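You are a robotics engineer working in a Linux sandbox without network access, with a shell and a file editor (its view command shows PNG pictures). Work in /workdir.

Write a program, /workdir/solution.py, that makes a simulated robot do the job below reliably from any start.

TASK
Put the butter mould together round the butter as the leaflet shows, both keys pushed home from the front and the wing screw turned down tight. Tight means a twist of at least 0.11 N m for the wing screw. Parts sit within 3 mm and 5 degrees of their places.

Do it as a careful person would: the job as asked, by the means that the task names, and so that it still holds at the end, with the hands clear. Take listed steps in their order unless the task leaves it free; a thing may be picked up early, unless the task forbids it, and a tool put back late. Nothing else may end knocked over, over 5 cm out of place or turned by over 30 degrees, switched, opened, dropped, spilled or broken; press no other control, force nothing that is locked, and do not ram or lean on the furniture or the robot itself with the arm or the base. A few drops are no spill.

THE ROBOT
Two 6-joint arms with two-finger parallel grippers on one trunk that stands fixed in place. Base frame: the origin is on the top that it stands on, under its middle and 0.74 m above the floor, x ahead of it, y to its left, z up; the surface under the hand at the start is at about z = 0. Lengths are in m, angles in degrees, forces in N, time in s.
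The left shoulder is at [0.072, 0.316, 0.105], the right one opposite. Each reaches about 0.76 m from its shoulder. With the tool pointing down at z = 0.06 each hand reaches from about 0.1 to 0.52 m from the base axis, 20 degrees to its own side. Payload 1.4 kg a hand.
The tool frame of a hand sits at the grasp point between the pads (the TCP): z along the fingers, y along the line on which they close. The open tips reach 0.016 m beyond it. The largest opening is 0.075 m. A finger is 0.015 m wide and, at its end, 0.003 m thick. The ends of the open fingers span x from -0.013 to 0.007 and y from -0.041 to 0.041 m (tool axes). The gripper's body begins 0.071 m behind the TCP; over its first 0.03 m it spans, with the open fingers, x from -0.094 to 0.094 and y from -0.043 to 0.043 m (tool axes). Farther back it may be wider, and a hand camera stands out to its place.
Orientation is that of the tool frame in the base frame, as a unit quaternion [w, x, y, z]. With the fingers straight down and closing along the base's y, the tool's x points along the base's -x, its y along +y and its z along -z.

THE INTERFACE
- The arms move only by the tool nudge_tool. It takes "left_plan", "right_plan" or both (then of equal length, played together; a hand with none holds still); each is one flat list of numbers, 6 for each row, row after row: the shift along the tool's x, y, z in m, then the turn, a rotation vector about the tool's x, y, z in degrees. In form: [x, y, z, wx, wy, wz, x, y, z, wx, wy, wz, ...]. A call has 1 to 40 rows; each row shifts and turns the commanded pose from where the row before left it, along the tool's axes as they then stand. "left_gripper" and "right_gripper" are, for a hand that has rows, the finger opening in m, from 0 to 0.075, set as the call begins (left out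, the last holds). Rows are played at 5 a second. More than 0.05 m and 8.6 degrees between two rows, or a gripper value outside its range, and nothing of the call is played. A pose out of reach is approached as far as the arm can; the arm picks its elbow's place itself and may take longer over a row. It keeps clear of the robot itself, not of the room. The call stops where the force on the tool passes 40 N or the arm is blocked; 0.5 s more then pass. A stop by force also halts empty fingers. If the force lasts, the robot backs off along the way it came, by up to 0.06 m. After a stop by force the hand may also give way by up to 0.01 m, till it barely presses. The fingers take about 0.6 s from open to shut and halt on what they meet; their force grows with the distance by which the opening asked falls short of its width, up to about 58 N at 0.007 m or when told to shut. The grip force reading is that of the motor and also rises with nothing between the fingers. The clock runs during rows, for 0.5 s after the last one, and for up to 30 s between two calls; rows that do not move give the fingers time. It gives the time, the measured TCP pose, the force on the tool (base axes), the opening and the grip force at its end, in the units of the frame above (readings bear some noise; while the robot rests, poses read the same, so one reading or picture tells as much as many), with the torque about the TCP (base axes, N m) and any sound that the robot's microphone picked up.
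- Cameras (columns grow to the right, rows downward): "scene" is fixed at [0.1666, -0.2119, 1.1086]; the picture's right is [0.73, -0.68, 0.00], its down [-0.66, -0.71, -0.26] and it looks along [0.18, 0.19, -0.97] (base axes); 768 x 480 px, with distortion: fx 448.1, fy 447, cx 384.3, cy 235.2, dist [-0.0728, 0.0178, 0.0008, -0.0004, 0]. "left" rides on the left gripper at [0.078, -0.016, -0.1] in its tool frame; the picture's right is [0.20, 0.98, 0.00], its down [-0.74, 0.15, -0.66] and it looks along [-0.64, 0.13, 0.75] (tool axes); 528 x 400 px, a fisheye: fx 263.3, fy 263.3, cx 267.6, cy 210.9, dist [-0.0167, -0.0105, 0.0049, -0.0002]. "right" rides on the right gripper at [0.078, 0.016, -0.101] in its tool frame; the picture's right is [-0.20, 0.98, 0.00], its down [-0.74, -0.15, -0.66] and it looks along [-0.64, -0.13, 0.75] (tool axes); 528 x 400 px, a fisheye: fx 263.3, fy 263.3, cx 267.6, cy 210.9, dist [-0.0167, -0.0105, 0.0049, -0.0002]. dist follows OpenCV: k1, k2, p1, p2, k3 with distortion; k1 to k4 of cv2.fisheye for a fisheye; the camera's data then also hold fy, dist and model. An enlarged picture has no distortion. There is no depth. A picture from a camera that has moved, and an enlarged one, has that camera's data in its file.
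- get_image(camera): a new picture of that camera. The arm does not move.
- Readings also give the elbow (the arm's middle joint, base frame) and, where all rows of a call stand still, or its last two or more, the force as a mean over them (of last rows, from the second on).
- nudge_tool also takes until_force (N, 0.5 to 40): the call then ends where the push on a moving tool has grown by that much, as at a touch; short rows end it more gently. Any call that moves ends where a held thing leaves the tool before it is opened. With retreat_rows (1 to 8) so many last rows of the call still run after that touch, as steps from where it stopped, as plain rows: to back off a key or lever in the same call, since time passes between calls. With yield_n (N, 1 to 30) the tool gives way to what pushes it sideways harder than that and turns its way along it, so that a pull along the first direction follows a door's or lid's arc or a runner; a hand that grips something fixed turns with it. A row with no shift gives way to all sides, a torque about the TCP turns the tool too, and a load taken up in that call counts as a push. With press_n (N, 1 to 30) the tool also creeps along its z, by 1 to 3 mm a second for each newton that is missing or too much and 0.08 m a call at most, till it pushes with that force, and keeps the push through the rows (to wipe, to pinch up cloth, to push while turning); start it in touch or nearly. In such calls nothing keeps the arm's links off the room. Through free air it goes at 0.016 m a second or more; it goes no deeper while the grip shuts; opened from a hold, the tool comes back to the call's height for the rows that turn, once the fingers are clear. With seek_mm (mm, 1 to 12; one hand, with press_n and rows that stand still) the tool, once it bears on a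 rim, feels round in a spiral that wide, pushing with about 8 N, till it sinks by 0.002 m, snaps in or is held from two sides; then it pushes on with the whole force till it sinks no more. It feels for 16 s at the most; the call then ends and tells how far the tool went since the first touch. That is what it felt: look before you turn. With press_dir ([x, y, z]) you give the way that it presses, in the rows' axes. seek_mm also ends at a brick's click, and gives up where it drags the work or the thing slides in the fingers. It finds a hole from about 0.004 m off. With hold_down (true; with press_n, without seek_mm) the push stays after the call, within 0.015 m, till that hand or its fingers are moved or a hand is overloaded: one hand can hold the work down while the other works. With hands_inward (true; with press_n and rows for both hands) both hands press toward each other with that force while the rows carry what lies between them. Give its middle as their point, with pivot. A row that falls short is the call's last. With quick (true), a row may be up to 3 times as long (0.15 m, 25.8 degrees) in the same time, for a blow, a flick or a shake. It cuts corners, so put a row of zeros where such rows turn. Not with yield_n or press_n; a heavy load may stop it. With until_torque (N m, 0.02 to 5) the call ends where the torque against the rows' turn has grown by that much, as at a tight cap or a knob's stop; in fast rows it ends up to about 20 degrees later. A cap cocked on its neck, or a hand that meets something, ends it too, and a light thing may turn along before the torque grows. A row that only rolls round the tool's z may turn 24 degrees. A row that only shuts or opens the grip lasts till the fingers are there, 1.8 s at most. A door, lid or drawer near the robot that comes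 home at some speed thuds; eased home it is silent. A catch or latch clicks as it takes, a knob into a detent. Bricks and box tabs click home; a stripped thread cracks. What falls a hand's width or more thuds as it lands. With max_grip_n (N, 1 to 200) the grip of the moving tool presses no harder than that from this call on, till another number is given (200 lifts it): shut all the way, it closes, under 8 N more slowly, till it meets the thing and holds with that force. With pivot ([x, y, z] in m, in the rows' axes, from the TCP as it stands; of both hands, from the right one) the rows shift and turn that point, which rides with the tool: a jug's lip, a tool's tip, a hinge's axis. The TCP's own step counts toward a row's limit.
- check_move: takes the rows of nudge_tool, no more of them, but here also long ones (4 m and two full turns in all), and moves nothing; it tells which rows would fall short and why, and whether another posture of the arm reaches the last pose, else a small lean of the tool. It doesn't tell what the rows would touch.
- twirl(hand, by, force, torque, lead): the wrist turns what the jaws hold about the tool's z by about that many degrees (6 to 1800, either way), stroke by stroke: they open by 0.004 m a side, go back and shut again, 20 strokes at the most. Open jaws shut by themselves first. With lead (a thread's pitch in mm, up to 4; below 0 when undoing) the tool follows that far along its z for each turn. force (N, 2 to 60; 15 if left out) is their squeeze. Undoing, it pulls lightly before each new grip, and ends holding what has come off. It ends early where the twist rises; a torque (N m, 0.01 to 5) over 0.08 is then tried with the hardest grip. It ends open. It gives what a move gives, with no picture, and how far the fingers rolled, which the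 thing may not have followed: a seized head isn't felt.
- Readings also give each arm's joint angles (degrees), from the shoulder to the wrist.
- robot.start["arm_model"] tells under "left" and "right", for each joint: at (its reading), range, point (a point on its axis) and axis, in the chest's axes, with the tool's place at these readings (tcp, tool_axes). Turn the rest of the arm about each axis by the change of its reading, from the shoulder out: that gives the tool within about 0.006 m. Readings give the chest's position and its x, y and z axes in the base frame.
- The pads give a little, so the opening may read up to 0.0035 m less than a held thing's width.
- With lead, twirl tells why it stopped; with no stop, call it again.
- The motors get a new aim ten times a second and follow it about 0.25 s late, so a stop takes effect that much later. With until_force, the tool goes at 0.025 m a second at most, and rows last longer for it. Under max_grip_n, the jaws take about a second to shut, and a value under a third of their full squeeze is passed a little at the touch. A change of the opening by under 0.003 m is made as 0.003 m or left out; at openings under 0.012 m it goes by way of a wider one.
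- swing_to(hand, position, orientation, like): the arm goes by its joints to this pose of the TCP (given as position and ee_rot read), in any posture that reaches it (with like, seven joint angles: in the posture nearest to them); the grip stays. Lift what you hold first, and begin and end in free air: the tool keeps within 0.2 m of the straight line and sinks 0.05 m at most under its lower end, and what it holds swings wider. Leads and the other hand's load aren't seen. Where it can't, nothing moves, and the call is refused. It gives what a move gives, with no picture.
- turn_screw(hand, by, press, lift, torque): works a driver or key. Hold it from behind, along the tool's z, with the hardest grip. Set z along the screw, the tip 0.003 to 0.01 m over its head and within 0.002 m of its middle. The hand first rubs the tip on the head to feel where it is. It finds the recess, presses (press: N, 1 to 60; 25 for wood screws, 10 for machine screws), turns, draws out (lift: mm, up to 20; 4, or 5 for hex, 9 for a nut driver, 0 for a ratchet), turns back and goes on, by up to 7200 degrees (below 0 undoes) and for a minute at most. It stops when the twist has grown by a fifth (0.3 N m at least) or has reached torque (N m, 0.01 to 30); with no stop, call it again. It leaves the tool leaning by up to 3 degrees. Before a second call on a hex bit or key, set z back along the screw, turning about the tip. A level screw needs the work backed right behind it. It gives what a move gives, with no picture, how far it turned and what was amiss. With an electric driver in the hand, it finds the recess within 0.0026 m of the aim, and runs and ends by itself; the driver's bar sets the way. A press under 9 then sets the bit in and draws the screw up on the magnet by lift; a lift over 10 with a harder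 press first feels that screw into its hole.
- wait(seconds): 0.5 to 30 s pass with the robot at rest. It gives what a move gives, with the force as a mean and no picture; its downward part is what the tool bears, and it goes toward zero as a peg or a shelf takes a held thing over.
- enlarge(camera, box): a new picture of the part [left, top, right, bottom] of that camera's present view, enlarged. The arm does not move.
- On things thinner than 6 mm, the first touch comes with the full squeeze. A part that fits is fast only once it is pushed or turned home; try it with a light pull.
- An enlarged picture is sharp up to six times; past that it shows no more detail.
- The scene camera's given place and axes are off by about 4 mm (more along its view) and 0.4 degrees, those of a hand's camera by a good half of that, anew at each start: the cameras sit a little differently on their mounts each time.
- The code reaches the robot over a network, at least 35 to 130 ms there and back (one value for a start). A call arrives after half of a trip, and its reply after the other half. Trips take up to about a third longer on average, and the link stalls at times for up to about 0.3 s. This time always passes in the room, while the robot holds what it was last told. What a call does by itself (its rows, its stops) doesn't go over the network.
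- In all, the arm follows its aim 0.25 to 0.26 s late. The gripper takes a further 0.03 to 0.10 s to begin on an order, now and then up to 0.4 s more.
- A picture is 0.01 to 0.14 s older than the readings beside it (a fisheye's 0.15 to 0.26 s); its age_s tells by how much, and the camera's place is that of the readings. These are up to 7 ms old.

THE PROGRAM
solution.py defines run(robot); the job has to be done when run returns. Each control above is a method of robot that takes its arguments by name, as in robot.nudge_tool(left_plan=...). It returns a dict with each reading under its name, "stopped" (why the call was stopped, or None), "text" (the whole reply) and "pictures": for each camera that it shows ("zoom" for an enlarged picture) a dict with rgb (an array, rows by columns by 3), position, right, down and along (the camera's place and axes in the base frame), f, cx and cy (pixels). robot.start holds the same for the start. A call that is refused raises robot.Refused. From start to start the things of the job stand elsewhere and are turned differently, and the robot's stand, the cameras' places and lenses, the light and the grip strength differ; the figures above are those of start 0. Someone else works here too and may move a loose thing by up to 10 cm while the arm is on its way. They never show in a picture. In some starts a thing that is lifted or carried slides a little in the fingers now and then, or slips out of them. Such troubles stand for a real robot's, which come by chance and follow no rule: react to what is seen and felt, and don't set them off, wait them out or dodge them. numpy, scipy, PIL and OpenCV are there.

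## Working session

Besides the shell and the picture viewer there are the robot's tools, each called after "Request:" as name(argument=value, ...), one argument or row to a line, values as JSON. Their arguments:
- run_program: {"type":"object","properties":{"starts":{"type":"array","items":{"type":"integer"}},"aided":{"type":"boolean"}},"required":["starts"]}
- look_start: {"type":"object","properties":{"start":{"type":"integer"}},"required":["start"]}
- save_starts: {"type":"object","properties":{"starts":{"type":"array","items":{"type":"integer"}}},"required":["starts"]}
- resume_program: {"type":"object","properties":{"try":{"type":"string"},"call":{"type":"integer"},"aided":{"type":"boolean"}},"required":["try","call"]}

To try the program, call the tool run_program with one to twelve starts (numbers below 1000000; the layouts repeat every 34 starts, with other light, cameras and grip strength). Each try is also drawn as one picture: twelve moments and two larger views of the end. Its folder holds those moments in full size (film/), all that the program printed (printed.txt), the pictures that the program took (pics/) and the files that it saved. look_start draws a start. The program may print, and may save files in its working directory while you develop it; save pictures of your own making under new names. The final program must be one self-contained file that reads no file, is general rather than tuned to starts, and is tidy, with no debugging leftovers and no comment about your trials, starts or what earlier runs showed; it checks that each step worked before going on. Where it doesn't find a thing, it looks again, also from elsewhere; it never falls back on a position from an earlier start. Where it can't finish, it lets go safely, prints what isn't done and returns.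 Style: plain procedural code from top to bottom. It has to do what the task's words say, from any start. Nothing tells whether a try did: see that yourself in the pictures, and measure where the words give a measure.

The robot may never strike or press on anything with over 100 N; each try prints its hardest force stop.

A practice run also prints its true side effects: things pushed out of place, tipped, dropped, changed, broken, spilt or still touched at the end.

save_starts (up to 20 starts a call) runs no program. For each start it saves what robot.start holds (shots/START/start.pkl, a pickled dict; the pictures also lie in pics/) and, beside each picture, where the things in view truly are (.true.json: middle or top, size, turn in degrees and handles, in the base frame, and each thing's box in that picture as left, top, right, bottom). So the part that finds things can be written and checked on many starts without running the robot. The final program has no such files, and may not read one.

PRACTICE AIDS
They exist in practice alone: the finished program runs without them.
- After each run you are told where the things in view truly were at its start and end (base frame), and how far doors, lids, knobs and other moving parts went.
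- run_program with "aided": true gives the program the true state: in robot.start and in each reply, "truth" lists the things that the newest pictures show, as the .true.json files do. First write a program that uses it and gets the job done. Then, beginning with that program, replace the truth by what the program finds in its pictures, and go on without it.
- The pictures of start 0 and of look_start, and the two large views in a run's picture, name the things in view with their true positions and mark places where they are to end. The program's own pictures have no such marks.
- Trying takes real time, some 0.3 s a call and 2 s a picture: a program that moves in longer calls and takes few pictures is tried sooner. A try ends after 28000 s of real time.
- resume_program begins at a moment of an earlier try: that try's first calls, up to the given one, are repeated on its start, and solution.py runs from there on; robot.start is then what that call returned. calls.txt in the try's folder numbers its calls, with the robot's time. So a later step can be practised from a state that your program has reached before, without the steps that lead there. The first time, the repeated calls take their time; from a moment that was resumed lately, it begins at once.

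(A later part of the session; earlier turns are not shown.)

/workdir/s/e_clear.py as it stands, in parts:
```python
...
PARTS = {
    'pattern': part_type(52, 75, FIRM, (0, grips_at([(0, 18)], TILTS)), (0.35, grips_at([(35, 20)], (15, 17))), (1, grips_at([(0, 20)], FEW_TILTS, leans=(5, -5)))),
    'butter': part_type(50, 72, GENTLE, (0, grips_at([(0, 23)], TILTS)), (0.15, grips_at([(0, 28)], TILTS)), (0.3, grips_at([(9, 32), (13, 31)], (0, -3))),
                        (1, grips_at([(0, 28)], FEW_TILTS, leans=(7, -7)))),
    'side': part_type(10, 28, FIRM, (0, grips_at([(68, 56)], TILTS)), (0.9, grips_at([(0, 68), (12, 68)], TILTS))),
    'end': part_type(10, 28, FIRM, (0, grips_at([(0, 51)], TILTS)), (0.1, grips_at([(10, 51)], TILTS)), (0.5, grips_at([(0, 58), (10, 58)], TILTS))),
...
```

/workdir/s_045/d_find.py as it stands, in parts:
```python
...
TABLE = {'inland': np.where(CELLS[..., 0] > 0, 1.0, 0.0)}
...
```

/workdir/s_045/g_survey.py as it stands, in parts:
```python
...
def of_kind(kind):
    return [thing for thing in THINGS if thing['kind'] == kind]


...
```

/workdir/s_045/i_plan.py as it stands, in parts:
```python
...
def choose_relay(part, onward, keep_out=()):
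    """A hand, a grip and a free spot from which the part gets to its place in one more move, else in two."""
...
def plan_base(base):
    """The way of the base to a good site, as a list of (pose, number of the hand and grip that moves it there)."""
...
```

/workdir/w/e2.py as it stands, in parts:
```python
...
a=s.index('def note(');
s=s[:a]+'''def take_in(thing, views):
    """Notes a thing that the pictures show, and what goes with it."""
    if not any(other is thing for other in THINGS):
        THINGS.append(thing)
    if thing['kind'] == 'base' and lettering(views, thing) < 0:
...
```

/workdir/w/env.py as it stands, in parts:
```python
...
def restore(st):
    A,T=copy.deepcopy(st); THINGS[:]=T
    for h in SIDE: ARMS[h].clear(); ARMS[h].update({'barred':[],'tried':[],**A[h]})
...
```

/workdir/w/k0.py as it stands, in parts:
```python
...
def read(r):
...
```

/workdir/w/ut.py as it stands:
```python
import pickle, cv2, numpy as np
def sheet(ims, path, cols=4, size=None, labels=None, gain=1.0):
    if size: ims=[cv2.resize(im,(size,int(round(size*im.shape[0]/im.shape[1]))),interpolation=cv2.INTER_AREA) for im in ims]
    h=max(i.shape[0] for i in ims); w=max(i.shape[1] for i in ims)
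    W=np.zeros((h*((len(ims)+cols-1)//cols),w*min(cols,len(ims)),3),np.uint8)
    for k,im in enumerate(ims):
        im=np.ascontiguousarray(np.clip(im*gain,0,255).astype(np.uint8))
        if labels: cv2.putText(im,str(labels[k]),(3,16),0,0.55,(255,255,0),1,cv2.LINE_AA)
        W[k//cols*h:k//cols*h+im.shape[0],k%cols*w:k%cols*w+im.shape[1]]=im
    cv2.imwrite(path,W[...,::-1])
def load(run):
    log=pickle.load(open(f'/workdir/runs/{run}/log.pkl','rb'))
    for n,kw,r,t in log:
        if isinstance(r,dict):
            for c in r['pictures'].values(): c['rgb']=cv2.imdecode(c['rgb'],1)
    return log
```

View /workdir/runs/045_start73/film.png

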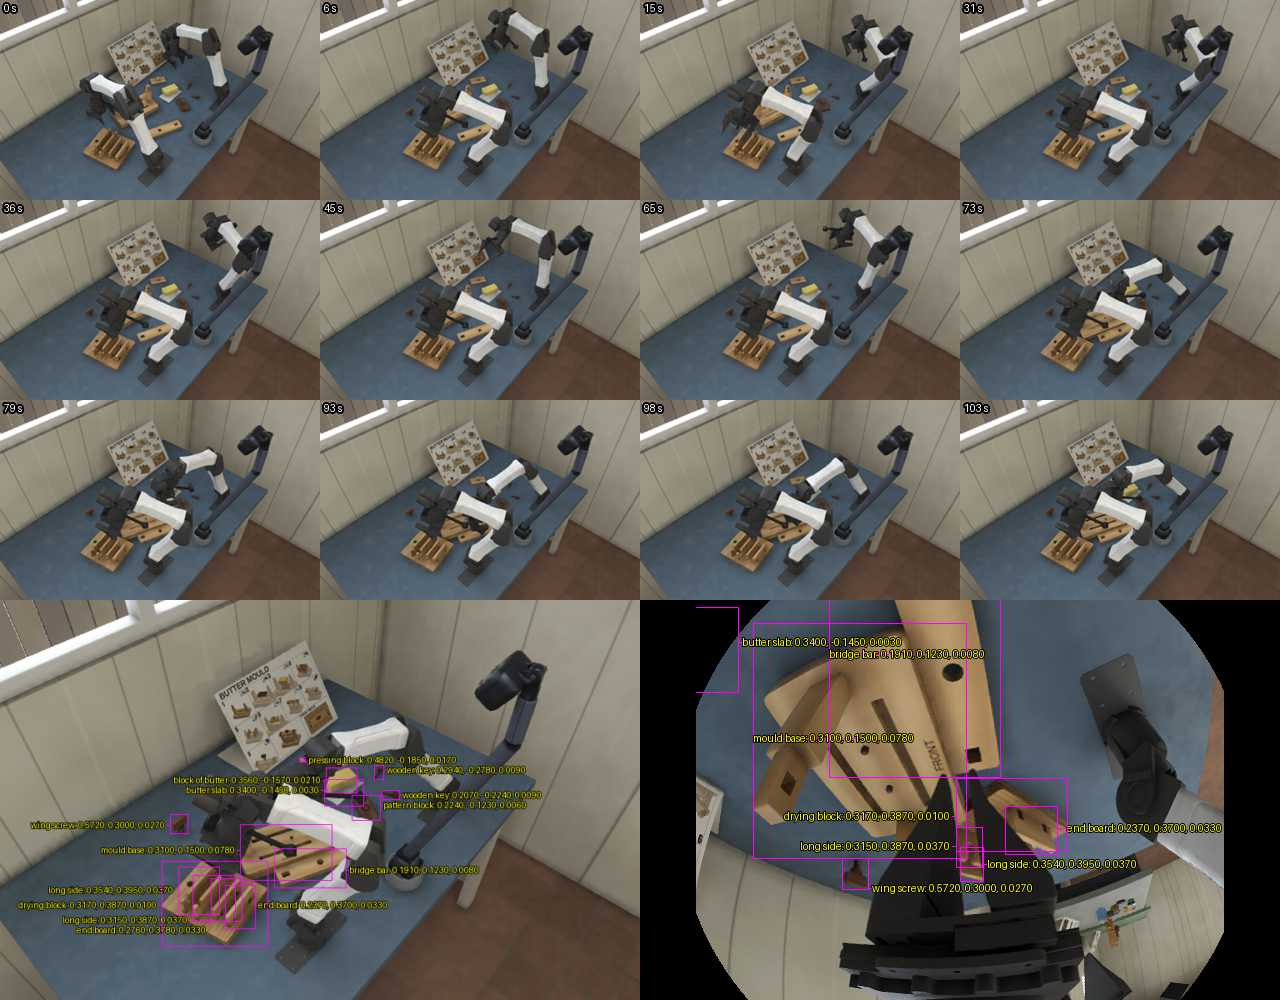

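```bash
cd /workdir; ls runs/045_start73/pics | tail -32 | tr '\n' ' '; python3 - <<'E'
import cv2,glob,numpy as np
fs=[f for f in sorted(glob.glob('runs/045_start73/pics/*.png')) if any(k in f for k in ('041_','049_','061_'))]
print(fs)
cv2.imwrite('w/a.png',np.hstack([cv2.imread(f) for f in fs]))
E
cat s/h_look.py
```

```text
034_right.json 034_right.png 037_right.json 037_right.png 041_right.json 041_right.png 044_right.json 044_right.png 049_right.json 049_right.png 050_zoom.json 050_zoom.png 059_right.json 059_right.png 060_zoom.json 060_zoom.png 062_right.json 062_right.png 063_zoom.json 063_zoom.png 065_right.json 065_right.png 066_zoom.json 066_zoom.png 069_right.json 069_right.png 070_zoom.json 070_zoom.png 072_right.json 072_right.png 073_zoom.json 073_zoom.png ['runs/045_start73/pics/041_right.png', 'runs/045_start73/pics/049_right.png']


# ---------------------------------------------------------------- looking from close by

JOINT_PLAY = np.array([0.7, 0.6, 0.6, 0.7, 1.0, 1.0]) * DEG


def group_of(thing):
    """The carrier that a thing stands on, or the thing itself, and all that stands on it."""
    root = thing.get('on', thing)
    return [root] + [other for other in THINGS if other.get('on') is root]


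def own_freedom(thing, shifts, turns):
    """The thing's play about its middle; butter and keys that lie flat stay so."""
    lift = 0 if thing['kind'] in ('butter', 'key') and thing['pose'][2, 2] > 0.9999 else 1
    middle = thing['pose'] @ shift(*SHAPES[thing['kind']]['body'].mean(0))
    return [(thing, freedom(middle, np.multiply(shifts, (1, 1, lift)), np.multiply(turns, (lift, lift, 1))))]


def in_fingers(hand, size):
    """The ways in which the load can slide and swivel between the pads; a round boss can also spin."""
    load = ARMS[hand]['load']
    spin = freedom(load['pose'], (0, 0, 0), (0, 0, 3 * size * (load['kind'] == 'press')))
    return [(load, np.c_[freedom(tool(hand), (3 * size, 0, 3 * size), (0, 3 * size, 0)), spin])]


def find_load(hand, view):
    """Follows the load in the fingers, and searches for it if it has slid."""
    load = ARMS[hand]['load']
    load['pose'], usual = tool(hand) @ ARMS[hand]['seat'], load['match']
    start, found = load['pose'], []
    for size, drop in ((0.5, 0), (1.5, 0), (1.5, 0.008), (1.5, 0.016)):
        load['pose'] = shift(z=-drop) @ start
        fit([view], [load], THINGS, [in_fingers(hand, size)], (9, 5, 3) if size > 1 else (), (2, 1.2, 0.8))
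        found.append((load['match'] + 0.04 * (size < 1) - 2 * drop, load['pose']))
        if size < 1 and load['match'] > usual - 0.04:
            break
    load['pose'] = max(found, key=lambda pair: pair[0])[1]


def find_on_carrier(thing, view):
    """Searches round a thing's place on its carrier; it has left that place only if it fits clearly better elsewhere."""
    start, found = thing['pose'], []
    tries = dict(butter=[UPRIGHT], key=[UPRIGHT], screw=turn('z', np.arange(-90, 90, 15) * DEG)).get(thing['kind'], shift(z=np.array((0, 0.008, 0.016))))
    for size, change in [(0.15, UPRIGHT)] + [(1, change) for change in tries]:
        thing['pose'] = start @ change
        doubt = own_freedom(thing, size * np.array((4, 4, 3)), size * np.array((4, 5, 4)))
        fit([view], [thing], THINGS, [doubt], (9, 5, 3) if size == 1 else (), (2, 1.2, 0.8))
        found.append((thing['match'] + 0.12 * (size < 1), thing['pose'] if size == 1 else start))
        if size < 1 and thing['match'] > 0.7:
            break
    thing['pose'] = max(found, key=lambda pair: pair[0])[1]


def look(hand, subject=None, rough=False, loose=0.0, astray=False, repeats=2):
    """Fits a picture: the arm's true posture, where the subject stands, and how the load sits in the fingers.

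    With rough, the subject may be a good way off; loose tells how much play it has on its carrier, astray that it may have left
    its place there. A poor fit is repeated with a wider search."""
    arm, views = ARMS[hand], [picture(hand)]
    load = [arm['load']] if arm['load'] else []
    group = group_of(subject) if subject else []
    others = [(member, inv(group[0]['pose']) @ member['pose']) for member in group[1:] if member is not subject]
    offset = arm['offset']

    def doubts(size):
        joints = together(views + load, joint_twists(hand, arm['q']) * JOINT_PLAY)
        own = [own_freedom(subject, loose * np.array((1, 1, 0.6)), [0.8 * loose] * 3)] if loose and size == 1 else []
        return [joints] + ([together(group, sliding(group[0], 3 * size, 1.5 * size))] if group else []) + own

    close_up = (load or [subject])[0]
    if rough and group and not load:
        offset = offset + JOINT_PLAY * fit(views, group, THINGS, doubts(2.5), (13, 9, 5, 3), (2.5, 1.5))[0]
    corners = apply(close_up['pose'], SHAPES[close_up['kind']]['corners'])
    views.append(enlarged(views[0], np.vstack([corners, corners - 0.012 * UP])))
    in_hand, askew = [], freedom(tool(hand), (0, 0.3, 0), (0.3, 0, 0.3))
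    if astray:
        find_on_carrier(subject, views[1])
    if load:
        find_load(hand, views[1])
        if rough and group:
            offset = offset + JOINT_PLAY * fit(views[:1], group, THINGS, doubts(2.5), (13, 9, 5, 3), (2.5, 1.5))[0]
        load[0]['leash'], in_hand = 1.0, [in_fingers(hand, 0.2), [(load[0], askew)]]
    rattle = [own_freedom(member, (0.5, 0.5, 0), (0.3, 0, 0.3)) for member, _ in others]
    x = fit(views, group + load, THINGS, doubts(1) + rattle + in_hand, tolerances=(4, 2, 1, 0.6))
    set_offset(hand, offset + JOINT_PLAY * x[0])
    for member, place in others:
        member['pose'] = group[0]['pose'] @ place
    if load:
        del load[0]['leash']
        from_tool = arm['mount'] @ inv(views[0]['pose'])
        arm.update(held=from_tool @ load[0]['pose'], seat=from_tool @ screw_motion(-askew @ x[-1]) @ load[0]['pose'])
        load[0]['pose'] = tool(hand) @ arm['held']
    if group and repeats and group[0]['weakest'] < 0.55:
        return look(hand, subject, True, loose, astray, repeats - 1)
    return views


def shows(thing, least=0.45):
    return thing['match'] > least and thing['edges'] > 12


def has_moved(root):
    """Whether the last picture speaks against the place of a thing on the table; one whose place a search has confirmed is trusted more."""
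    return root['match'] < 0.45 or root['weakest'] < (0.2 if root.get('confirmed') else 0.38)


def check_sight(thing, least=0.45):
    """Notes a thing, or its carrier, as lost if the last picture did not show it."""
    root = thing.get('on', thing)
    if has_moved(root) or not shows(thing, least):
        (root if has_moved(root) else thing)['lost'] = True
        raise Trouble(f"the {thing['kind']} is not where it was")


def check_load(hand):
    part = ARMS[hand]['load']
    part['doubts'] = 0 if shows(part, 0.4) else part['doubts'] + 1
    if part['doubts']:
        raise Trouble(f"the {part['kind']} is not in the fingers as it was taken")


def viewpoint(target, views, sides):
    """A hand and a clear posture whose camera looks at the target from one of these sides, and from elsewhere than these views."""
    rng, options = np.random.default_rng(len(views)), []
    for hand, arm in ARMS.items():
        q = rng.uniform(np.array([-100, -45, -45, 30, -45, -105]) * DEG, np.array([100, 50, 40, 83, 45, 105]) * DEG, (20000, 6))
        eye = forward(hand, q) @ arm['mount']
        seen, at = apply(inv(eye), target[None])[:, 0], eye[:, :3, 3]
        cost = 3 * norm(unit(seen) - (0, -0.35, 0.94)) + 4 * np.abs(norm(seen) - 0.33) + 2 * (1 - (unit(at - target) @ np.transpose(sides)).max(1))
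        cost += sum(np.exp(-norm(at - view['pose'][:3, 3]) / 0.08) for view in views) + 2 * bool(arm['load']) + 0.15 * np.abs(q - arm['aim']).max(1)
        best = np.argsort(cost)[:150]
        best = best[(clearance(hand, q[best], balls_of(hand), surroundings(hand), 0.15) > 0.03) & (room(hand, q[best]) > DEG)]
        options += [(cost[k], hand, q[k]) for k in best[:1]]
    if not options:
        raise Trouble('there is no clear place to look from')
    return min(options, key=lambda option: option[0])[1:]


def go_to_see(target, views=(), sides=(UP,)):
    hand, q = viewpoint(target, views, sides)
    park(OTHER[hand])
    travel(hand, q, UP)
    return hand


def inspect(part):
    """Looks at a part on its carrier from a good viewpoint: a board from its broad side, which shows a raised end."""
    sides = unit(UP + np.outer((0.9, -0.9), part['pose'][:3, 1]) * (part['kind'] in BOARDS))
    return look(go_to_see(middle_of(part), (), sides), part, True, 1.0, True)


def misplacement(kind, pose, goal):
    """How far each corner of a thing is from where it should be, in the goal's axes."""
    low, high = SHAPES[kind]['low'], SHAPES[kind]['high']
    corners = np.transpose(grid(*zip(low, high)))
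    return apply(inv(goal) @ pose, corners) - corners
```

View /workdir/w/a.png

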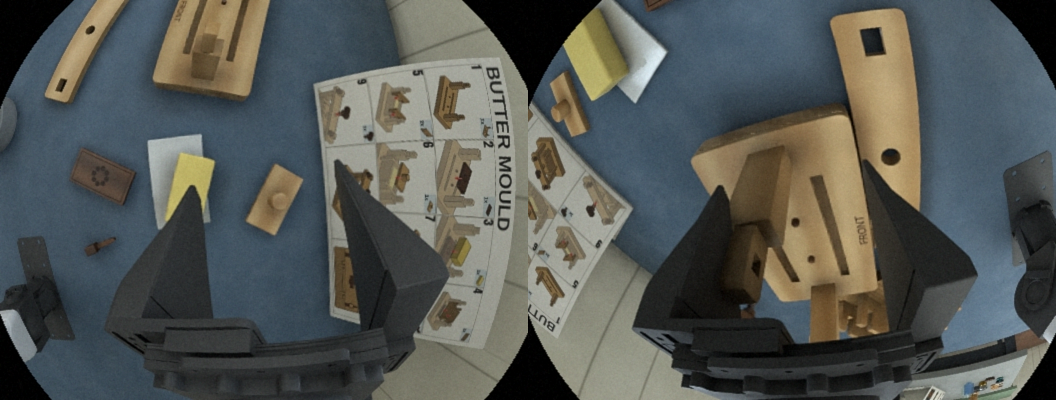

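```bash
cd /workdir; cat s/i_plan.py; cat runs/045_start73/printed.txt; cat w/env.py
```

```text
# ---------------------------------------------------------------- choosing hands, grips and spots on the table

def joint_room(hand, stations):
    """The least room that the joints have at the stations (first axis) of each way of the tool."""
    return room(hand, joints_for(hand, np.array(stations))).min(0)


def merits(hand, stations, balls, walls, least=2.5 * DEG):
    """How good each way of the tool is at its stations; below zero where it cannot be used."""
    spare = joint_room(hand, stations)
    merit, usable = np.full(spare.shape, -1.0), spare > least
    if usable.any():
        q = joints_for(hand, np.array(stations)[:, usable])
        clear = clearance(hand, q, balls, np.concatenate([walls, PARKED_WALLS[OTHER[hand]]])).min(0)
        merit[usable] = np.where(clear > 2.5 * MM, 1 + np.minimum(clear / (8 * MM), 1) + np.minimum(spare[usable] / (8 * DEG), 1), -1)
        for tried in ARMS[hand]['tried']:
            merit[usable] *= np.where(np.abs(q[0] - tried).max(-1) < 12 * DEG, 0.6, 1)
    return merit


def way_out(T):
    """The way in which open fingers leave what they are round: straight up, or back along themselves if they close aslant."""
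    return np.where(np.abs(T[..., 2:3, 1]) < 0.22, UP, -T[..., :3, 2])


def taking_stations(T):
    away = way_out(T)
    return [T, shift(*np.moveaxis(away * np.where(away[..., 2:] == 1, 0.02, 0.05), -1, 0)) @ T]


def placing_stations(mould, task, grips):
    return [mould @ (shift(*way) @ task['places'][:, None] @ grips) for way in (max(task['let_go'][1], 0) * UP, task['near'])]


def releasing_balls(hand, kind):
    return np.vstack([gripper_balls(hand, PARTS[kind]['width'] + extra) for extra in (0, 0.007)])


def taking_merits(hand, part, pose, scene=None, spare=None):
    kind, walls = spare or PARTS[part['kind']], obstacles((scene or standing(part)) + [dict(kind=part['kind'], pose=pose)])
    return merits(hand, taking_stations(pose @ kind['grips']), gripper_balls(hand, kind['opening']), walls)


def spare_grips(part):
    return SPARE_GRIPS[part['kind']] if 'on' in part or part['pose'][2, 2] < 0.99 else ()


def takeable(part, pose, scene=None, spares=()):
    """The merit of the best grip on the part at this pose; below zero where no hand can take it."""
    return max(taking_merits(hand, part, pose, scene, spare).max() for hand in SIDE for spare in (None, *spares))


def placing_merits(hand, part, base, task, grips):
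    """For each way round that the part may lie in its place, and each grip, how well the hand can put it there."""
    return merits(hand, placing_stations(base['pose'], task, grips), releasing_balls(hand, part['kind']), obstacles(standing(part)), 1.5 * DEG)


def onward_merits(part, base, task):
    """For each hand and grip, how well it can put the part in its place."""
    kind = PARTS[part['kind']]
    return np.where(kind['final'], [placing_merits(hand, part, base, task, kind['grips']).max(0) for hand in SIDE], -1)


def chart_of(things):
    return distance(obstacles(things)[len(FIXTURES):], CELLS + 3 * MM * UP)


def free_chart(things):
    """How far each spot of the table is from these things, the robot and the table's edge."""
    return np.minimum(distance(obstacles(things), CELLS + 3 * MM * UP), TABLE['inland'] - 0.02)


def free_spots(part, keep_out, attitude=None):
    """Poses where the part can be set down for a while, and how welcome each is; butter stays on its slab or the pattern block if it can."""
    x, y, yaw = grid(np.arange(0.16, 0.55, 0.025), np.arange(-0.45, 0.5, 0.025), np.arange(0, 360, 30) * DEG)
    rest = resting(part['kind'], attitude if attitude is not None else LYING_SCREW if part['kind'] == 'screw' else UPRIGHT)
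    half = apply(rest, SHAPES[part['kind']]['corners']).max(0)[:2]
    points = apply(flat(x, y, yaw), np.c_[np.transpose(grid(np.linspace(-1, 1, 7), (-1, 0, 1))) * half, np.zeros(21)])
    free = on_map(free_chart(standing(part) + keep_out), points).min(1)
    poses, welcome = (flat(x, y, yaw) @ rest)[free > 0.03], 6 * free[free > 0.03]
    if part['kind'] == 'butter':
        along, yaw = grid((-0.03, 0, 0.03), np.arange(0, 180, 15) * DEG)
        clean = [slab['pose'] @ flat(along, 0, yaw) @ shift(z=0.005) for slab in of_kind('slab')]
        clean += [block['pose'] @ flat(0, 0, yaw[:12]) @ shift(z=0.012) for block in of_kind('pattern') if 'on' in block]
        poses = np.concatenate([shift(z=-0.005) @ poses] + clean)
        welcome = np.r_[welcome - 5, np.zeros(len(poses) - len(welcome))]
    return poses, welcome


def choose_grip(part, onward):
    """The hand and the grip with which the part can go straight to its place, or None."""
    kind = PARTS[part['kind']]
    take = np.array([taking_merits(hand, part, part['pose']) for hand in SIDE])
    worth = np.where(np.minimum(take, onward) > 0, take / 2 + onward - kind['awkward'], -9)
    hand, grip = np.unravel_index(worth.argmax(), worth.shape)
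    return (list(SIDE)[hand], kind['grips'][grip]) if worth.max() > -9 else None


def spot_for_load(hand):
    """A free spot where the hand can set its load down with the grip it has, and how far above it the fingers have to stay."""
    part = ARMS[hand]['load']
    for rise in (0, 0.006, 0.012, 0.024):
        for attitude in (None, *FALLEN[part['kind']]):
            poses, welcome = free_spots(part, [], attitude)
            stations = taking_stations(shift(z=rise) @ poses @ inv(ARMS[hand]['held']))
            merit = merits(hand, stations, gripper_balls(hand, ARMS[hand]['gap'] + 0.007), obstacles(standing()))
            if merit.max(initial=-1) > 0:
                return poses[np.where(merit > 0, merit + welcome - norm(poses[:, :2, 3] - tool(hand)[:2, 3]), -99).argmax()], rise
    raise Trouble(f"there is no free spot for the {part['kind']}")


def choose_relay(part, onward, keep_out=()):
    """A hand, a grip and a free spot from which the part gets to its place in one more move, else in two."""
    kind = PARTS[part['kind']]
    poses, welcome = free_spots(part, list(keep_out))
    take = np.array([taking_merits(hand, part, part['pose']) for hand in SIDE])
    spare = np.minimum(np.stack([joint_room(hand, taking_stations(poses[:, None] @ kind['grips'])) for hand in SIDE], 1) / (8 * DEG), 1.3)
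    first, last = np.where(take > 0, spare, -1).max((1, 2)), np.where(onward > 0, spare, -1).max((1, 2))
    between = np.minimum(spare, np.minimum(spare, (last + np.minimum(welcome, 0))[:, None, None]).max(0, initial=-1)).max((1, 2))
    worth = np.minimum(first, np.maximum(last, 0.2 * between)) + welcome - 0.5 * norm(poses[:, :2, 3] - part['pose'][:2, 3])
    moved = np.abs(poses - part['pose']).max((1, 2)) > 0.02
    options, direct = [], 0
    for k in [k for k in np.argsort(-worth) if first[k] > 0.4 and moved[k] and max(last[k], between[k]) > 0.4][:600]:
        there = np.array([taking_merits(hand, part, poses[k]) for hand in SIDE])
        both = np.where(np.minimum(take, there) > 0, np.minimum(take, there) - kind['awkward'], -9)
        hand, grip = np.unravel_index(both.argmax(), both.shape)
        if both.max() > -9:
            options.append((worth[k] + both.max() + 2 * np.where(onward > 0, there, 0).max(), list(SIDE)[hand], kind['grips'][grip], poses[k]))
            direct += np.minimum(onward, there).max() > 0
        if direct > 20:
            break
    if not options:
        raise Trouble(f"no hand can take the {part['kind']} to a free spot")
    return max(options, key=lambda option: option[0])[1:]


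def push_spots(part, points, way):
    """Where fingertips can begin to move a part this way, each with its cost: behind its foot, else on its flat top or behind its upper corners."""
    own, middle, top = WALLS[part['kind']] @ inv(part['pose']), middle_of(part), points[:, 2].max()
    foot, crest = points[points[:, 2] < points[:, 2].min() + 0.013], points[points[:, 2] > top - 0.008]
    aims = [(0, np.r_[foot[:, :2].mean(0), foot[:, 2].min() + 0.005])]
    if 'on' in part:
        aims += [(2, crest.mean(0) + share * (crest[norm(crest - crest.mean(0)).argmax()] - crest.mean(0)) - 0.004 * UP) for share in (-0.85, 0, 0.85)]
    lines = [(cost, aim - np.arange(0, 0.2, 0.002)[:, None] * way) for cost, aim in aims]
    spots = [(cost, line[np.argmax(distance(own, line) > 0.017)]) for cost, line in lines]
    return spots + [(3, np.r_[middle[:2], top + 0.006])] * int(top - points[:, 2].min() < 0.017 and part['kind'] != 'key')


def choose_push(part):
    """For a part that no hand can take: a hand, the pose of its shut fingers at the part, how far they bear down, and the shift that frees it; or None."""
    others, points, options = obstacles(standing(part)), apply(part['pose'], SHAPES[part['kind']]['points'][::7]), []
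    least = np.clip(distance(others, points) - 0.003, -1, np.clip(distance(others, points).min() - 0.0015, -0.002, 0.01))
    for heading in np.arange(0, 360, 15) * DEG:
        way = turn('z', yaw_of(part['pose']) + heading)[:3, 0]
        for length in (0.03, 0.06, 0.1, 0.15):
            swept = points + np.linspace(0.02, length, 6)[:, None, None] * way
            if np.any(distance(others, swept) < least) or on_map(TABLE['inland'], swept).min() < 0.03:
                break
            after = min(takeable(part, shift(*share * length * way) @ part['pose'], None, spare_grips(part)) for share in (0.7, 1))
            falls_free = 'on' in part and distance(others, (middle_of(part) + length * way) * (1, 1, 0)) > 0.02
            for hand, (cost, spot) in product(SIDE, push_spots(part, points, way) if after > 0 or falls_free else ()):
                tips = shift(*spot) @ turn('z', yaw_of(part['pose']) + heading + np.arange(4) * np.pi / 2) @ turn('x', np.pi)
                T, balls = (leaning(hand, tips, np.arange(-40, 45, 8) * DEG) @ shift(z=-0.016)).reshape(-1, 4, 4), gripper_balls(hand, 0)
                merit = np.minimum(merits(hand, taking_stations(T), balls, obstacles(standing())),
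                                   merits(hand, [shift(*share * (length + 0.012) * way) @ T for share in (0.5, 1)], balls, others))
                worth = merit + after - cost + T[:, 2, 2] * -3 + np.cos(4 * heading) - 8 * length
                options += [(worth[k], hand, T[k], 0.013 * (cost == 3), (length + 0.012) * way) for k in np.flatnonzero(merit > 0)]
    return max(options, key=lambda option: option[0])[1:] if options else None


def choose_meeting(giver, kind, grip, width, onward):
    """Where in the air the other hand can take over a part that is held with this grip: worth, the part's pose and that hand's grip."""
    taker, rng, grips = OTHER[giver], np.random.default_rng(0), PARTS[kind]['grips']
    giving, taking = gripper_balls(giver, width + 0.012), gripper_balls(taker, PARTS[kind]['opening'])
    apart = np.min([gap_between(apply(grips @ shift(z=-a), taking[:, :3]), taking[:, 3], apply(grip @ shift(z=-b), giving[:, :3]), giving[:, 3])
                    for a, b in ((0, 0), (0.025, 0), (0, 0.025))], 0)
    poses = shift(*rng.uniform((0.25, -0.12, 0.17), (0.42, 0.12, 0.3), (12000, 3)).T)
    poses[:, :3, :3] = Rotation.from_quat(rng.normal(size=(len(poses), 4))).as_matrix()
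    poses = poses[joint_room(giver, [poses @ grip @ shift(z=-back) for back in (0, 0.07)]) > 8 * DEG]
    spare = joint_room(taker, [poses[:, None] @ grips @ shift(z=-back) for back in (0, 0.1)])
    worth = np.minimum(spare / (15 * DEG), 1) + np.minimum(apart / 0.02, 1.5) + 2 * (onward[list(SIDE).index(taker)] > 0) - PARTS[kind]['awkward']
    worth[(spare < 6 * DEG) | (apart < 0.012) | ~PARTS[kind]['final']] = -9
    walls = obstacles(standing())
    for i, k in zip(*np.unravel_index(np.argsort(-worth, None)[:min(200, np.sum(worth > -9))], worth.shape)):
        q, theirs = joints_for(giver, poses[i] @ grip), joints_for(taker, poses[i] @ grips[k] @ shift(z=np.array((0, -0.1))))
        clear = min(clearance(giver, q, giving, walls, 0.05), clearance(taker, theirs, taking, walls, 0.05).min())
        if clear > 0.03 and gap_between(*arm_balls(links(taker, theirs), taking), *arm_balls(links(giver, q), giving)).min() > 0.012:
            return worth[i, k], poses[i], grips[k]
    return -9, None, None


def choose_spare(part, onward):
    """For a fallen part: a hand, a grip and its kind with which it can be taken and passed to the other hand; or None."""
    options = []
    for hand in SIDE:
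        for spare in spare_grips(part):
            merit = taking_merits(hand, part, part['pose'], None, spare)
            worth = merit - spare['awkward'] - 2 * (part['pose'] @ spare['grips'])[:, 2, 2]
            for k in [k for k in np.argsort(-worth) if merit[k] > 0][:10]:
                meeting = choose_meeting(hand, part['kind'], spare['grips'][k], spare['width'], onward)[0]
                options += [(worth[k] + meeting, hand, spare['grips'][k], spare)] * int(meeting > -9)
    return max(options, key=lambda option: option[0])[1:] if options else None


# ---------------------------------------------------------------- choosing where the base stands, and its way there

POST_GRIPS = np.array([flat(x, 0, quarter * np.pi / 2) @ shift(z=0.098) @ turn('x', np.pi) for x in (-0.1, 0.1) for quarter in range(4)])
FOOTPRINT = np.transpose(grid(np.linspace(-0.123, 0.123, 11), np.linspace(-0.069, 0.069, 7), [0.0]))


def done(task):
    return any(thing.get('task') == task['name'] for thing in THINGS)


def unplaced(kind):
    return [part for part in of_kind(kind) if 'task' not in part]


def mould_at(pose, task):
    """The mould as it stands when this step begins."""
    earlier = STEPS[:[other is task for other in STEPS].index(True)]
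    return [dict(kind='base', pose=pose)] + [dict(kind=other['kind'], pose=pose @ other['places'][0]) for other in earlier]


def fitting_grips(hand, task):
    """Which grips keep the gripper clear of the mould at this step."""
    walls = obstacles(mould_at(UPRIGHT, task))[len(FIXTURES):]
    balls, T = releasing_balls(hand, task['kind']), np.array(placing_stations(UPRIGHT, task, PARTS[task['kind']]['grips']))[:, 0]
    return PARTS[task['kind']]['final'] & ((distance(walls, apply(T, balls[:, :3])) - balls[:, 3]).min((0, 2)) > 3 * MM)


def turning_poses(hand, mould, angles):
    """Poses of the upright tool over the screw, turned by these angles from the middle of the wrist's range."""
    x, y = mould[..., 0, 3], mould[..., 1, 3]
    return flat(x, y, np.arctan2(ROOT[hand][1] - y, ROOT[hand][0] - x) + angles) @ shift(z=0.154) @ turn('x', np.pi)


def turning_room(hand, mould):
    return joint_room(hand, [turning_poses(hand, mould, angle * DEG) for angle in range(-90, 91, 45)])


def tightness(spare):
    return np.where(spare > 2.8 * DEG, (np.maximum(8 - spare / DEG, 0) / 4)**2, np.inf)


def site_costs(poses):
    """How awkward the work would be with the base at each of these poses; infinite where a step could not be done."""
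    cost = tightness(np.maximum(*(turning_room(hand, poses) for hand in SIDE)))
    for task in [task for task in STEPS[-2::-1] + STEPS[-1:] if not done(task)]:
        kind, alive = task['kind'], np.flatnonzero(cost < 30)
        best = np.full(len(poses), np.inf)
        for hand in SIDE:
            fitting = fitting_grips(hand, task)
            direct = np.mean([taking_merits(hand, part, part['pose'])[fitting] > 0 for part in unplaced(kind)] or [fitting[fitting]], 0)
            for chunk in np.array_split(alive, len(alive) // 300 + 1):
                q = joints_for(hand, np.array(placing_stations(poses[chunk, None, None], task, PARTS[kind]['grips'][fitting])))
                spare = room(hand, q).min(0)
                if kind in ('pattern', 'butter'):
                    wrist = apply(inv(poses[chunk, None, None]) @ links(hand, np.nan_to_num(q[0]))[3], ARM_BALLS[3][:, :3])
                    spare[(distance(WALLS['base'], wrist) - ARM_BALLS[3][:, 3]).min(-1) < 5 * MM] = -1
                each = tightness(spare).min(1) + PARTS[kind]['awkward'][fitting] + 0.6 * (1 - direct)
                best[chunk] = np.minimum(best[chunk], each.min(1, initial=np.inf))
        cost += best
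    return cost


def workable(pose, task):
    """Whether a whole arm keeps clear at this step, with the base at this pose."""
    stations = placing_stations(pose, task, PARTS[task['kind']]['grips'][PARTS[task['kind']]['final']])
    return any(merits(hand, stations, releasing_balls(hand, task['kind']), obstacles(mould_at(pose, task)), 2.8 * DEG).max() > 0 for hand in SIDE)


def loose_parts():
    return [thing for thing in standing() if thing['kind'] in PARTS and thing['kind'] != 'butter' and 'on' not in thing]


def plan_base(base):
    """The way of the base to a good site, as a list of (pose, number of the hand and grip that moves it there)."""
    at = base['pose'][:2, 3]
    steps = [np.arange(np.ceil((low - v) / 0.02), (high - v) / 0.02) for v, low, high in zip(at, (0.17, -0.36), (0.58, 0.44))] + [np.arange(36)]
    i, j, k = grid(*steps)
    poses = flat(at[0] + 0.02 * i, at[1] + 0.02 * j, yaw_of(base['pose']) + 10 * DEG * k)
    start, loose = np.argmin(np.abs(i) + np.abs(j) + k), loose_parts()
    covered = apply(poses, FOOTPRINT)
    fixed = on_map(free_chart(standing(*group_of(base), *loose)), covered).min(1)
    free = np.array([on_map(chart_of([part]), covered).min(1) for part in loose]).reshape(-1, len(poses))
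    open_poses = np.flatnonzero(fixed >= min(0.012, fixed[start]))
    usable = np.zeros((16, len(poses)), bool)
    usable[:, open_poses] = np.concatenate([joint_room(hand, [poses[open_poses] @ POST_GRIPS[:, None]]) > 5 * DEG for hand in SIDE])
    toll = 0.05 + 0.4 * np.clip(1 - fixed / 0.03, 0, 1) + 0.4 * np.clip(1 - free / 0.025, 0, 1).sum(0)
    number = np.arange(len(poses)).reshape([len(axis) for axis in steps])
    edges = []
    for move in np.transpose(grid(*[(-1, 0, 1)] * 3)):
        to = np.roll(number, -move, (0, 1, 2)).ravel()
        grip, pose = np.nonzero(usable & usable[:, to] & (np.abs(i[to] - i) + np.abs(j[to] - j) < 3))
        edges.append((grip * len(poses) + pose, grip * len(poses) + to[pose], toll[to[pose]] * norm(move)))
    grip, pose = np.nonzero(usable)
    for ends in ((grip * len(poses) + pose, 16 * len(poses) + pose), (16 * len(poses) + pose, grip * len(poses) + pose)):
        edges.append(ends + (np.full(len(pose), 0.5),))
    a, b, weight = np.concatenate(edges, 1)
    graph = coo_matrix((weight, (a.astype(int), b.astype(int))), (17 * len(poses),) * 2).tocsr()
    far, before = dijkstra(graph, indices=16 * len(poses) + start, return_predecessors=True)
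    total = far[-len(poses):] + 3 * np.clip(1 - fixed / 0.05, 0, 1) + np.array([part.get('berth', 2) for part in loose]) @ np.clip(1 - free / 0.06, 0, 1)
    total[np.isfinite(total)] += site_costs(poses[np.isfinite(total)])
    sites = (k for k in np.argsort(total)[:200] if np.isfinite(total[k]) and all(done(task) or workable(poses[k], task) for task in STEPS))
    site = next(sites, None)
    if site is None:
        raise Trouble('there is no site where the base can be worked on')
    node, way = 16 * len(poses) + site, []
    while before[node] >= 0:
        if node < 16 * len(poses):
            way.insert(0, (poses[node % len(poses)], node // len(poses)))
        node = before[node]
    return way


def in_the_way(base, way):
    """A loose part that the base would touch on this way, or put out of the hands' reach."""
    poses = np.array([pose for pose, _ in way])
    for part in loose_parts():
        task = next(task for task in STEPS[::-1] if task['kind'] == part['kind'])
        moulds = [thing for x, y in disc(0.012, corners=4) for thing in mould_at(shift(x, y) @ poses[-1], task)]
        shut_in = takeable(part, part['pose'], standing(part, *group_of(base)) + moulds) < 0
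        touched = on_map(chart_of([part]), apply(poses, FOOTPRINT)).min() < 0.012
        if (shut_in or touched) and (takeable(part, part['pose']) > 0 or choose_push(part)):
            return part
import time,sys,glob
for f in sorted(glob.glob('/workdir/s/[a-x]_*.py'))+['/workdir/w/ut.py','/workdir/w/dv.py']: exec(compile(open(f).read(),f,'exec'))
np.set_printoptions(precision=2, suppress=True, linewidth=200)
def err(t,tr):
    k={'full rack':'rack'}.get(t['kind'],t['kind'])
    c=[u for u in tr if u['kind']==k]
    if not c: return '?'
    at=middle_of(t) if k!='leaflet' else t['pose'][:3,3]
    u=min(c,key=lambda u:norm(at[:2]-u['centre'][:2])); d=norm(at[:2]-u['centre'][:2])*1e3
    a=wrap(yaw_of(t['pose'])-yaw_of(u['pose']))/DEG
    if k not in('key','rack','leaflet','base'): a=(a+90)%180-90
    return ('!!' if d>25 or abs(a)>10 else '')+f"{d:.0f}/{a:.0f}/{t.get('match',0):.2f}/{t.get('colour',0):.1f}"
class Rep:
    Refused=KeyError
    def __init__(s,log): s.log=log; s.start=log[0][2]
def survey_views(run):
    log=load(run); R=Rep(log); THINGS.clear()
    for a in ARMS.values(): a['offset']=np.zeros(6)
    begin(R); V=[]
    for n,kw,r,t in log[1:]:
        if n=='nudge_tool' and isinstance(r,dict): take_readings(r)
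        elif n=='get_image' and kw['camera']!='scene': R.get_image=lambda camera:r; V.append(picture(kw['camera']))
        if len(V)==8: break
    return V
def replay(run):
    global LOG,STATES
    LOG=load(run); STATES,T=pickle.load(open(f'/workdir/runs/{run}/states.pkl','rb')); TABLE.update(T)
def restore(st):
    A,T=copy.deepcopy(st); THINGS[:]=T
    for h in SIDE: ARMS[h].clear(); ARMS[h].update({'barred':[],'tried':[],**A[h]})
import copy
def state_at(call): return [s for s in STATES if s[0]<=call][-1]
def feed_from(n):
    R=Rep(LOG); ROBOT['robot']=R; R.get_image=lambda camera:copy.deepcopy(LOG[n][2]); R.enlarge=lambda **k:copy.deepcopy(LOG[n+1][2])
def relook(call):
    n,before,k,hand,a,kw,after=state_at(call); restore(before); feed_from(n); subject=THINGS[k] if k is not None else None
    return look(hand,subject,*a,**kw),subject,hand
def shown(call,both=True):
    n,before,k,hand,a,kw,after=state_at(call); restore(after); feed_from(n); v=picture(hand); z=enlarged(v,np.zeros((1,3)))
    things=([THINGS[k]]+([THINGS[k]['on']] if 'on' in THINGS[k] else []) if k is not None else [])+([ARMS[hand]['load']] if ARMS[hand]['load'] else [])
    return [overlay(w,things,THINGS) for w in ([v,z] if both else [z])]
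```

```bash
cd /workdir; free -m; cat /sys/fs/cgroup/memory.max /sys/fs/cgroup/memory.events 2>/dev/null; ulimit -a | grep -i "mem\|cpu"; cat w/t13.py; cat > w/t70.py <<'E'
exec(open('w/env.py').read())
import resource
def rss(): return resource.getrusage(resource.RUSAGE_SELF).ru_maxrss//1024
marks,T=pickle.load(open('runs/045_start69/marks.pkl','rb')); TABLE.update(T); restore(marks['pattern block'][1])
print(rss())
b=of_kind('base')[0]
t=time.time(); way=plan_base(b); print(len(way),time.time()-t,rss())
p=of_kind('bar')[0]
t=time.time(); r=choose_relay(p,np.ones((2,len(PARTS['bar']['grips']))),[dict(kind='base',pose=pose) for pose,_ in way]); print(time.time()-t,rss())
E
python3 w/t70.py; grep -h "^calls" runs/045_*/printed.txt
```

```text
               total        used        free      shared  buff/cache   available
Mem:            3984         382        3544          13         319        3602
Swap:              0           0           0
max locked memory           (kbytes, -l) 8192
max memory size             (kbytes, -m) unlimited
cpu time                   (seconds, -t) unlimited
virtual memory              (kbytes, -v) unlimited
exec(open('/workdir/w/env.py').read())
def world(i):
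    THINGS[:]=[dict(kind=t['kind'],pose=t['pose'] if not t['tilt'] else flat(*t['centre'][:2],yaw_of(t['pose']))@resting('screw',LYING_SCREW)) for t in truth(i) if t['kind'] not in('side','end') and (t['kind']!='screw' or t['tilt'] or t['pose'][2,3]<.003)]
    rack=of_kind('rack')[0]
    for kind,y,_ in RACK_SLOTS+(() if of_kind('screw') else (('screw',80.7,0),)): THINGS.append(dict(kind=kind,pose=rack['pose']@shift(0,y*MM,.005),on=rack))
    ys=[t['pose'][1,3] for t in THINGS]; L=of_kind('leaflet')[0]['pose']
    TABLE['inland']=np.clip(np.minimum(np.minimum(CELLS[...,0]+.1,L[0,3]+.06-CELLS[...,0]),np.minimum(CELLS[...,1]-min(min(ys)-.08,-.45),max(max(ys)+.2,.56)-CELLS[...,1])),0,9)
def fmt(P): return f"({P[0,3]*1e3:.0f},{P[1,3]*1e3:.0f},{yaw_of(P)/DEG:.0f})"
if __name__=='__main__':
  for i in map(int,sys.argv[1:]):
    world(i); base=of_kind('base')[0]; t0=time.time()
    try: way=plan_base(base)
    except Trouble as e: print(i,e); continue
    t1=time.time()-t0
    legs=[g for n,(p,g) in enumerate(way) if n==0 or way[n-1][1]!=g]
    o=f"{i} {fmt(base['pose'])}->{fmt(way[-1][0]) if way else ''} n{len(way)} legs{legs} {t1:.0f}s "
    for n in range(4):
        t=way and in_the_way(base,way)
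        if not t: break
        o+=' move '+t['kind']
        try: t['pose']=choose_relay(t,np.ones((2,len(PARTS[t['kind']]['grips']))),[dict(kind='base',pose=p) for p,g in way])[2]
        except Trouble: o+='(!!)'; break
    o+='|'
    if way: base['pose']=way[-1][0]
    for task in STEPS:
        c=[t for t in of_kind(task['kind']) if t.get('on') is not base]
        if not c: continue
        part=c[0]; o+=' '+task['kind'][:3]+':'
        try:
          for n in range(4):
            onward=onward_merits(part,base,task); ch=choose_grip(part,onward)
            if ch: o+=ch[0][0].upper(); break
            if takeable(part,part['pose'])<0 and part['kind']!='butter' and 'on' not in part:
                h,T,_,wy=choose_push(part); o+=f'({h[0]}push{norm(wy)*1e3:.0f} {fmt(part["pose"])})'; part['pose']=shift(*wy-0.012*unit(wy))@part['pose']; continue
            h,g,p=choose_relay(part,onward); o+=h[0]+(f'{p[2,3]*1e3:.0f}' if part['kind']=='butter' else ''); part['pose']=p; part.pop('on',None)
        except Trouble as e: o+='!!'+fmt(part['pose'])+str(e)
        part.update(on=base,pose=base['pose']@task['places'][0],task=task['name'])
    print(o,f'{time.time()-t0:.0f}s',flush=True)
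102
7 5.276695728302002 324
0.11187410354614258 324
calls 1876 real s 4425 cpu 203
calls 1058 real s 2871 cpu 121
calls 469 real s 1231 cpu 78
calls 469 real s 1631 cpu 162
calls 1157 real s 3170 cpu 231
calls 1013 real s 2831 cpu 124
calls 968 real s 2177 cpu 109
calls 1002 real s 2893 cpu 112
calls 380 real s 1217 cpu 150
calls 1293 real s 3359 cpu 185
calls 1065 real s 2927 cpu 116
```

```bash
cd /workdir; cat s/a_geo.py | sed -n 1,135p; sed -n 1,84p s/e_clear.py
```

```text
from itertools import product

import cv2
import numpy as np
from scipy.optimize import least_squares
from scipy.sparse import coo_matrix
from scipy.sparse.csgraph import dijkstra
from scipy.spatial.transform import Rotation

DEG = np.pi / 180
MM = 0.001


# ---------------------------------------------------------------- poses (4 x 4 matrices, or stacks of them)

def shift(x=0.0, y=0.0, z=0.0):
    T = np.zeros(np.broadcast(x, y, z).shape + (4, 4)) + np.eye(4)
    T[..., 0, 3], T[..., 1, 3], T[..., 2, 3] = x, y, z
    return T


def turn(axis, angle):
    i, j = {'x': (1, 2), 'y': (2, 0), 'z': (0, 1)}[axis]
    c, s = np.cos(angle), np.sin(angle)
    T = np.zeros(np.shape(angle) + (4, 4)) + np.eye(4)
    T[..., i, i], T[..., i, j], T[..., j, i], T[..., j, j] = c, -s, s, c
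    return T


def flat(x, y, yaw):
    return shift(x, y) @ turn('z', yaw)


def skew(v):
    return np.array([[0, -v[2], v[1]], [v[2], 0, -v[0]], [-v[1], v[0], 0]])


def screw_motion(twist):
    """The pose that a twist (three shifts, three turns) leads to."""
    angle, W = max(norm(twist[3:]), 1e-6), skew(twist[3:])
    a, b, c = np.sin(angle) / angle, (1 - np.cos(angle)) / angle**2, (angle - np.sin(angle)) / angle**3
    T = shift(*(np.eye(3) + b * W + c * W @ W) @ twist[:3])
    T[:3, :3] += a * W + b * W @ W
    return T


def step_of(T):
    """The shift and the rotation vector of a pose."""
    return np.r_[T[:3, 3], Rotation.from_matrix(T[:3, :3]).as_rotvec()]


def inv(T):
    return np.linalg.inv(T)


def apply(T, points):
    return points @ np.swapaxes(T[..., :3, :3], -1, -2) + (T[..., None, :3, 3] if T.ndim > 2 else T[:3, 3])


def norm(v):
    return np.linalg.norm(v, axis=-1)


def unit(v):
    return np.asarray(v, float) / (norm(v)[..., None] + 1e-12)


def yaw_of(T):
    return np.arctan2(T[..., 1, 0], T[..., 0, 0])


def level(pose):
    return flat(pose[0, 3], pose[1, 3], yaw_of(pose))


def wrap(angle):
    return (angle + np.pi) % (2 * np.pi) - np.pi


def grid(*axes):
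    return [a.ravel() for a in np.meshgrid(*axes, indexing='ij')]


# ---------------------------------------------------------------- the arms' kinematics

SIDE = {'left': 1.0, 'right': -1.0}
OTHER = {'left': 'right', 'right': 'left'}
ROOT = {hand: np.array([0.06, 0.3 * side, 0.105]) for hand, side in SIDE.items()}
LOW = np.array([-140, -86, -68, -88, -88, -118]) * DEG
HIGH = np.array([140, 116, 85, 88, 88, 118]) * DEG
FLANGE = shift(0.1663, 0, -0.044) @ turn('y', np.pi / 2)


def links(hand, q):
    """The frames of the six joints and, last, of the tool."""
    q = np.moveaxis(q, -1, 0)
    frames = [shift(*ROOT[hand]) @ turn('z', q[0])]
    for step, axis, angle in (((0.02, 0, 0), 'y', q[1]), ((0, 0, 0.264), 'y', q[2]), ((0.245, 0, 0.06), 'y', q[3]),
                              ((0.074, 0, 0), 'z', -q[4]), ((0, 0, 0), 'x', q[5])):
        frames.append(frames[-1] @ shift(*step) @ turn(axis, angle))
    return frames + [frames[-1] @ FLANGE]


def forward(hand, q):
    return links(hand, q)[-1]


def joints_for(hand, T):
    """The joint angles for a pose of the tool, not minding their ranges; nan where it is too far."""
    x, y, z = T[..., :3, 0], T[..., :3, 1], T[..., :3, 2]
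    wrist = T[..., :3, 3] - 0.1663 * z - 0.044 * x - ROOT[hand]
    q1 = np.arctan2(wrist[..., 1], wrist[..., 0])
    c, s = np.cos(q1), np.sin(q1)
    pitch = np.arctan2(-z[..., 2], z[..., 0] * c + z[..., 1] * s)
    q5 = np.arcsin(np.clip(z[..., 0] * s - z[..., 1] * c, -1, 1))
    up = np.stack([c * np.sin(pitch), s * np.sin(pitch), np.cos(pitch)], -1)
    q6 = np.arctan2((y * up).sum(-1), -(x * up).sum(-1))
    out, high = norm(wrist[..., :2]) - 0.02 - 0.074 * np.cos(pitch), wrist[..., 2] + 0.074 * np.sin(pitch)
    a, b, d = 0.264, np.hypot(0.245, 0.06), np.hypot(out, high)
    d = np.where((d > 0.1) & (d < a + b - 0.0001), d, np.nan)
    q2 = np.arctan2(out, high) - np.arccos((a * a + d * d - b * b) / (2 * a * d))
    q3 = np.arccos((d * d - a * a - b * b) / (2 * a * b)) - np.arctan2(0.245, 0.06)
    return np.stack([q1, q2, q3, pitch - q2 - q3, q5, q6], -1)


def leeway(q):
    """How far the joints are from the nearest end of their ranges."""
    return np.nan_to_num(np.minimum(q - LOW, HIGH - q).min(-1), nan=-1.0)


def joint_twists(hand, q):
    """The twist of each joint in the base frame, as columns."""
    frames = links(hand, q)[:6]
    axes = np.array([sign * F[:3, k] for F, k, sign in zip(frames, (2, 1, 1, 1, 2, 0), (1, 1, 1, 1, -1, 1))])
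    return np.c_[np.cross([F[:3, 3] for F in frames], axes), axes].T


# ---------------------------------------------------------------- keeping clear of things

def row_of(a, b, count, radius):
    return np.c_[np.linspace(a, b, count), np.full(count, radius)] * MM


def gripper_balls(hand, gap):
    """The gripper as balls (x, y, z, radius) in the tool frame."""
    x, y = grid(np.linspace(-85, -2, 6), np.linspace(-34, 34, 5))
    balls = [np.c_[x, y, np.full(30, -78), np.full(30, 11)] * MM, row_of((-44, 0, -110), (-44, 0, -190), 4, 31),
             row_of((0, 0, -113), (70, -15 * SIDE[hand], -113), 5, 10), row_of((86, -18 * SIDE[hand], -108), (92, -18 * SIDE[hand], -114), 2, 17)]
    fin = np.array([(5, 16), (-5, 16), (-17, 3), (-26, -10), (-37, -24), (-50, -37), (-70, -47), (-94, -53), (-94, -68), (-40, -60), (11, -62), (9, -45),
                    (7, -30), (7, -15), (7, 0), (6, 8), (-11, 9), (-21, -4), (-31, -17), (-60, -42), (-82, -50), (-10, -15), (-15, -35)])
    thick = np.interp(fin[:, 1], (-50, -11, 16), (23, 7.2, 2.5))
    for y in (gap / MM / 2 + 0 * thick, gap / MM / 2 + thick):
        balls += [np.c_[fin[:, 0], side * y, fin[:, 1], np.where(fin[:, 1] > 10, -3, 0)] * MM for side in (-1, 1)]
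    return np.vstack(balls)


ARM_BALLS = {1: row_of((0, 0, 130), (0, 0, 264), 3, 45), 2: row_of((0, 0, 60), (245, 0, 60), 6, 42),
             3: np.vstack([row_of((0, 0, 0), (74, 0, 0), 3, 42), row_of((74, 0, 45), (74, 0, 60), 2, 32)])}


def walls_of(pr):
    """Six planes (normal, offset) that enclose a prism."""
    loop = pr['loops'][0]
    if len(loop) != 4:
        loop = rect(*(pr['high'] - pr['low'])[:2], at=(pr['high'] + pr['low'])[:2] / 2)
    normals = unit((np.roll(loop, -1, 0) - loop)[:, ::-1] * (1, -1))
    planes = np.vstack([np.c_[normals, np.zeros(4), -(normals * loop).sum(1)], (0, 0, 1, -pr['high'][2]), (0, 0, -1, pr['low'][2])])
    return np.c_[planes[:, :3] @ pr['R'].T, planes[:, 3]]


WALLS = {kind: np.array([walls_of(pr) for pr in body['prisms']]) for kind, body in SHAPES.items()}
WALLS['butter'] = np.array([walls_of(prism(rect(95, 50), 0, 35.5))])
FIXTURES = np.array([walls_of(prism(rect(200, 110, at=(-50, 0)), 0, 900))] +
                    [walls_of(prism(rect(*size, at=root[:2] / MM), 0, height)) for root in ROOT.values() for size, height in (((110, 110), 150), ((100, 224), 60))])


def obstacles(scene):
    return np.concatenate([FIXTURES] + [WALLS[thing['kind']] @ inv(thing['pose']) for thing in scene])


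def distance(walls, points):
    """How far each point is from the nearest obstacle, up to 8 cm."""
    flat_points = np.float32(points.reshape(-1, 3))
    low, high = flat_points.min(0, initial=9), flat_points.max(0, initial=-9)
    near = (walls[..., :3] @ (low + high) / 2 - np.abs(walls[..., :3]) @ (high - low) / 2 + walls[..., 3]).max(1) < 0.08
    found = np.full(len(flat_points), 0.08, np.float32)
    for planes in np.float32(walls[near]):
        beyond = planes[:, :3] @ flat_points.T + planes[:, 3:]
        found = np.minimum(found, np.minimum(beyond.max(0), 0) + np.sqrt((np.maximum(beyond, 0)**2).sum(0)))
    return found.reshape(points.shape[:-1])


def load_balls(kind, held):
    points = SHAPES[kind]['points']
    points = points[::len(points) // 70 + 1]
    return np.c_[apply(held, points), np.zeros(len(points))]


def arm_walls(hand, q):
    """An arm as an obstacle for the other one."""
    frames = links(hand, q)
    boxes = ((1, rect(90, 90), 0, 310), (2, rect(400, 90, at=(160, 0)), -30, 105), (6, rect(205, 130, at=(5, 0)), -200, 16))
    return np.array([walls_of(prism(*box)) @ inv(frames[k]) for k, *box in boxes])


def arm_balls(frames, balls):
    """The middles and radii of these balls of the tool and of those of the arm."""
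    points = np.concatenate([apply(frames[6], balls[:, :3])] + [apply(frames[k], b[:, :3]) for k, b in ARM_BALLS.items()], -2)
    return points, np.concatenate([balls[:, 3]] + [b[:, 3] for b in ARM_BALLS.values()])


def gap_between(points, radii, others, their_radii):
    return (norm(points[..., None, :] - others) - radii[:, None] - their_radii).min((-1, -2))


def clearance(hand, q, balls, walls, floor=0.0):
    """For each posture, how far the arm and these balls of its tool keep from the obstacles and from this height."""
    frames = links(hand, q)
    points, radii = arm_balls(frames, balls)
```

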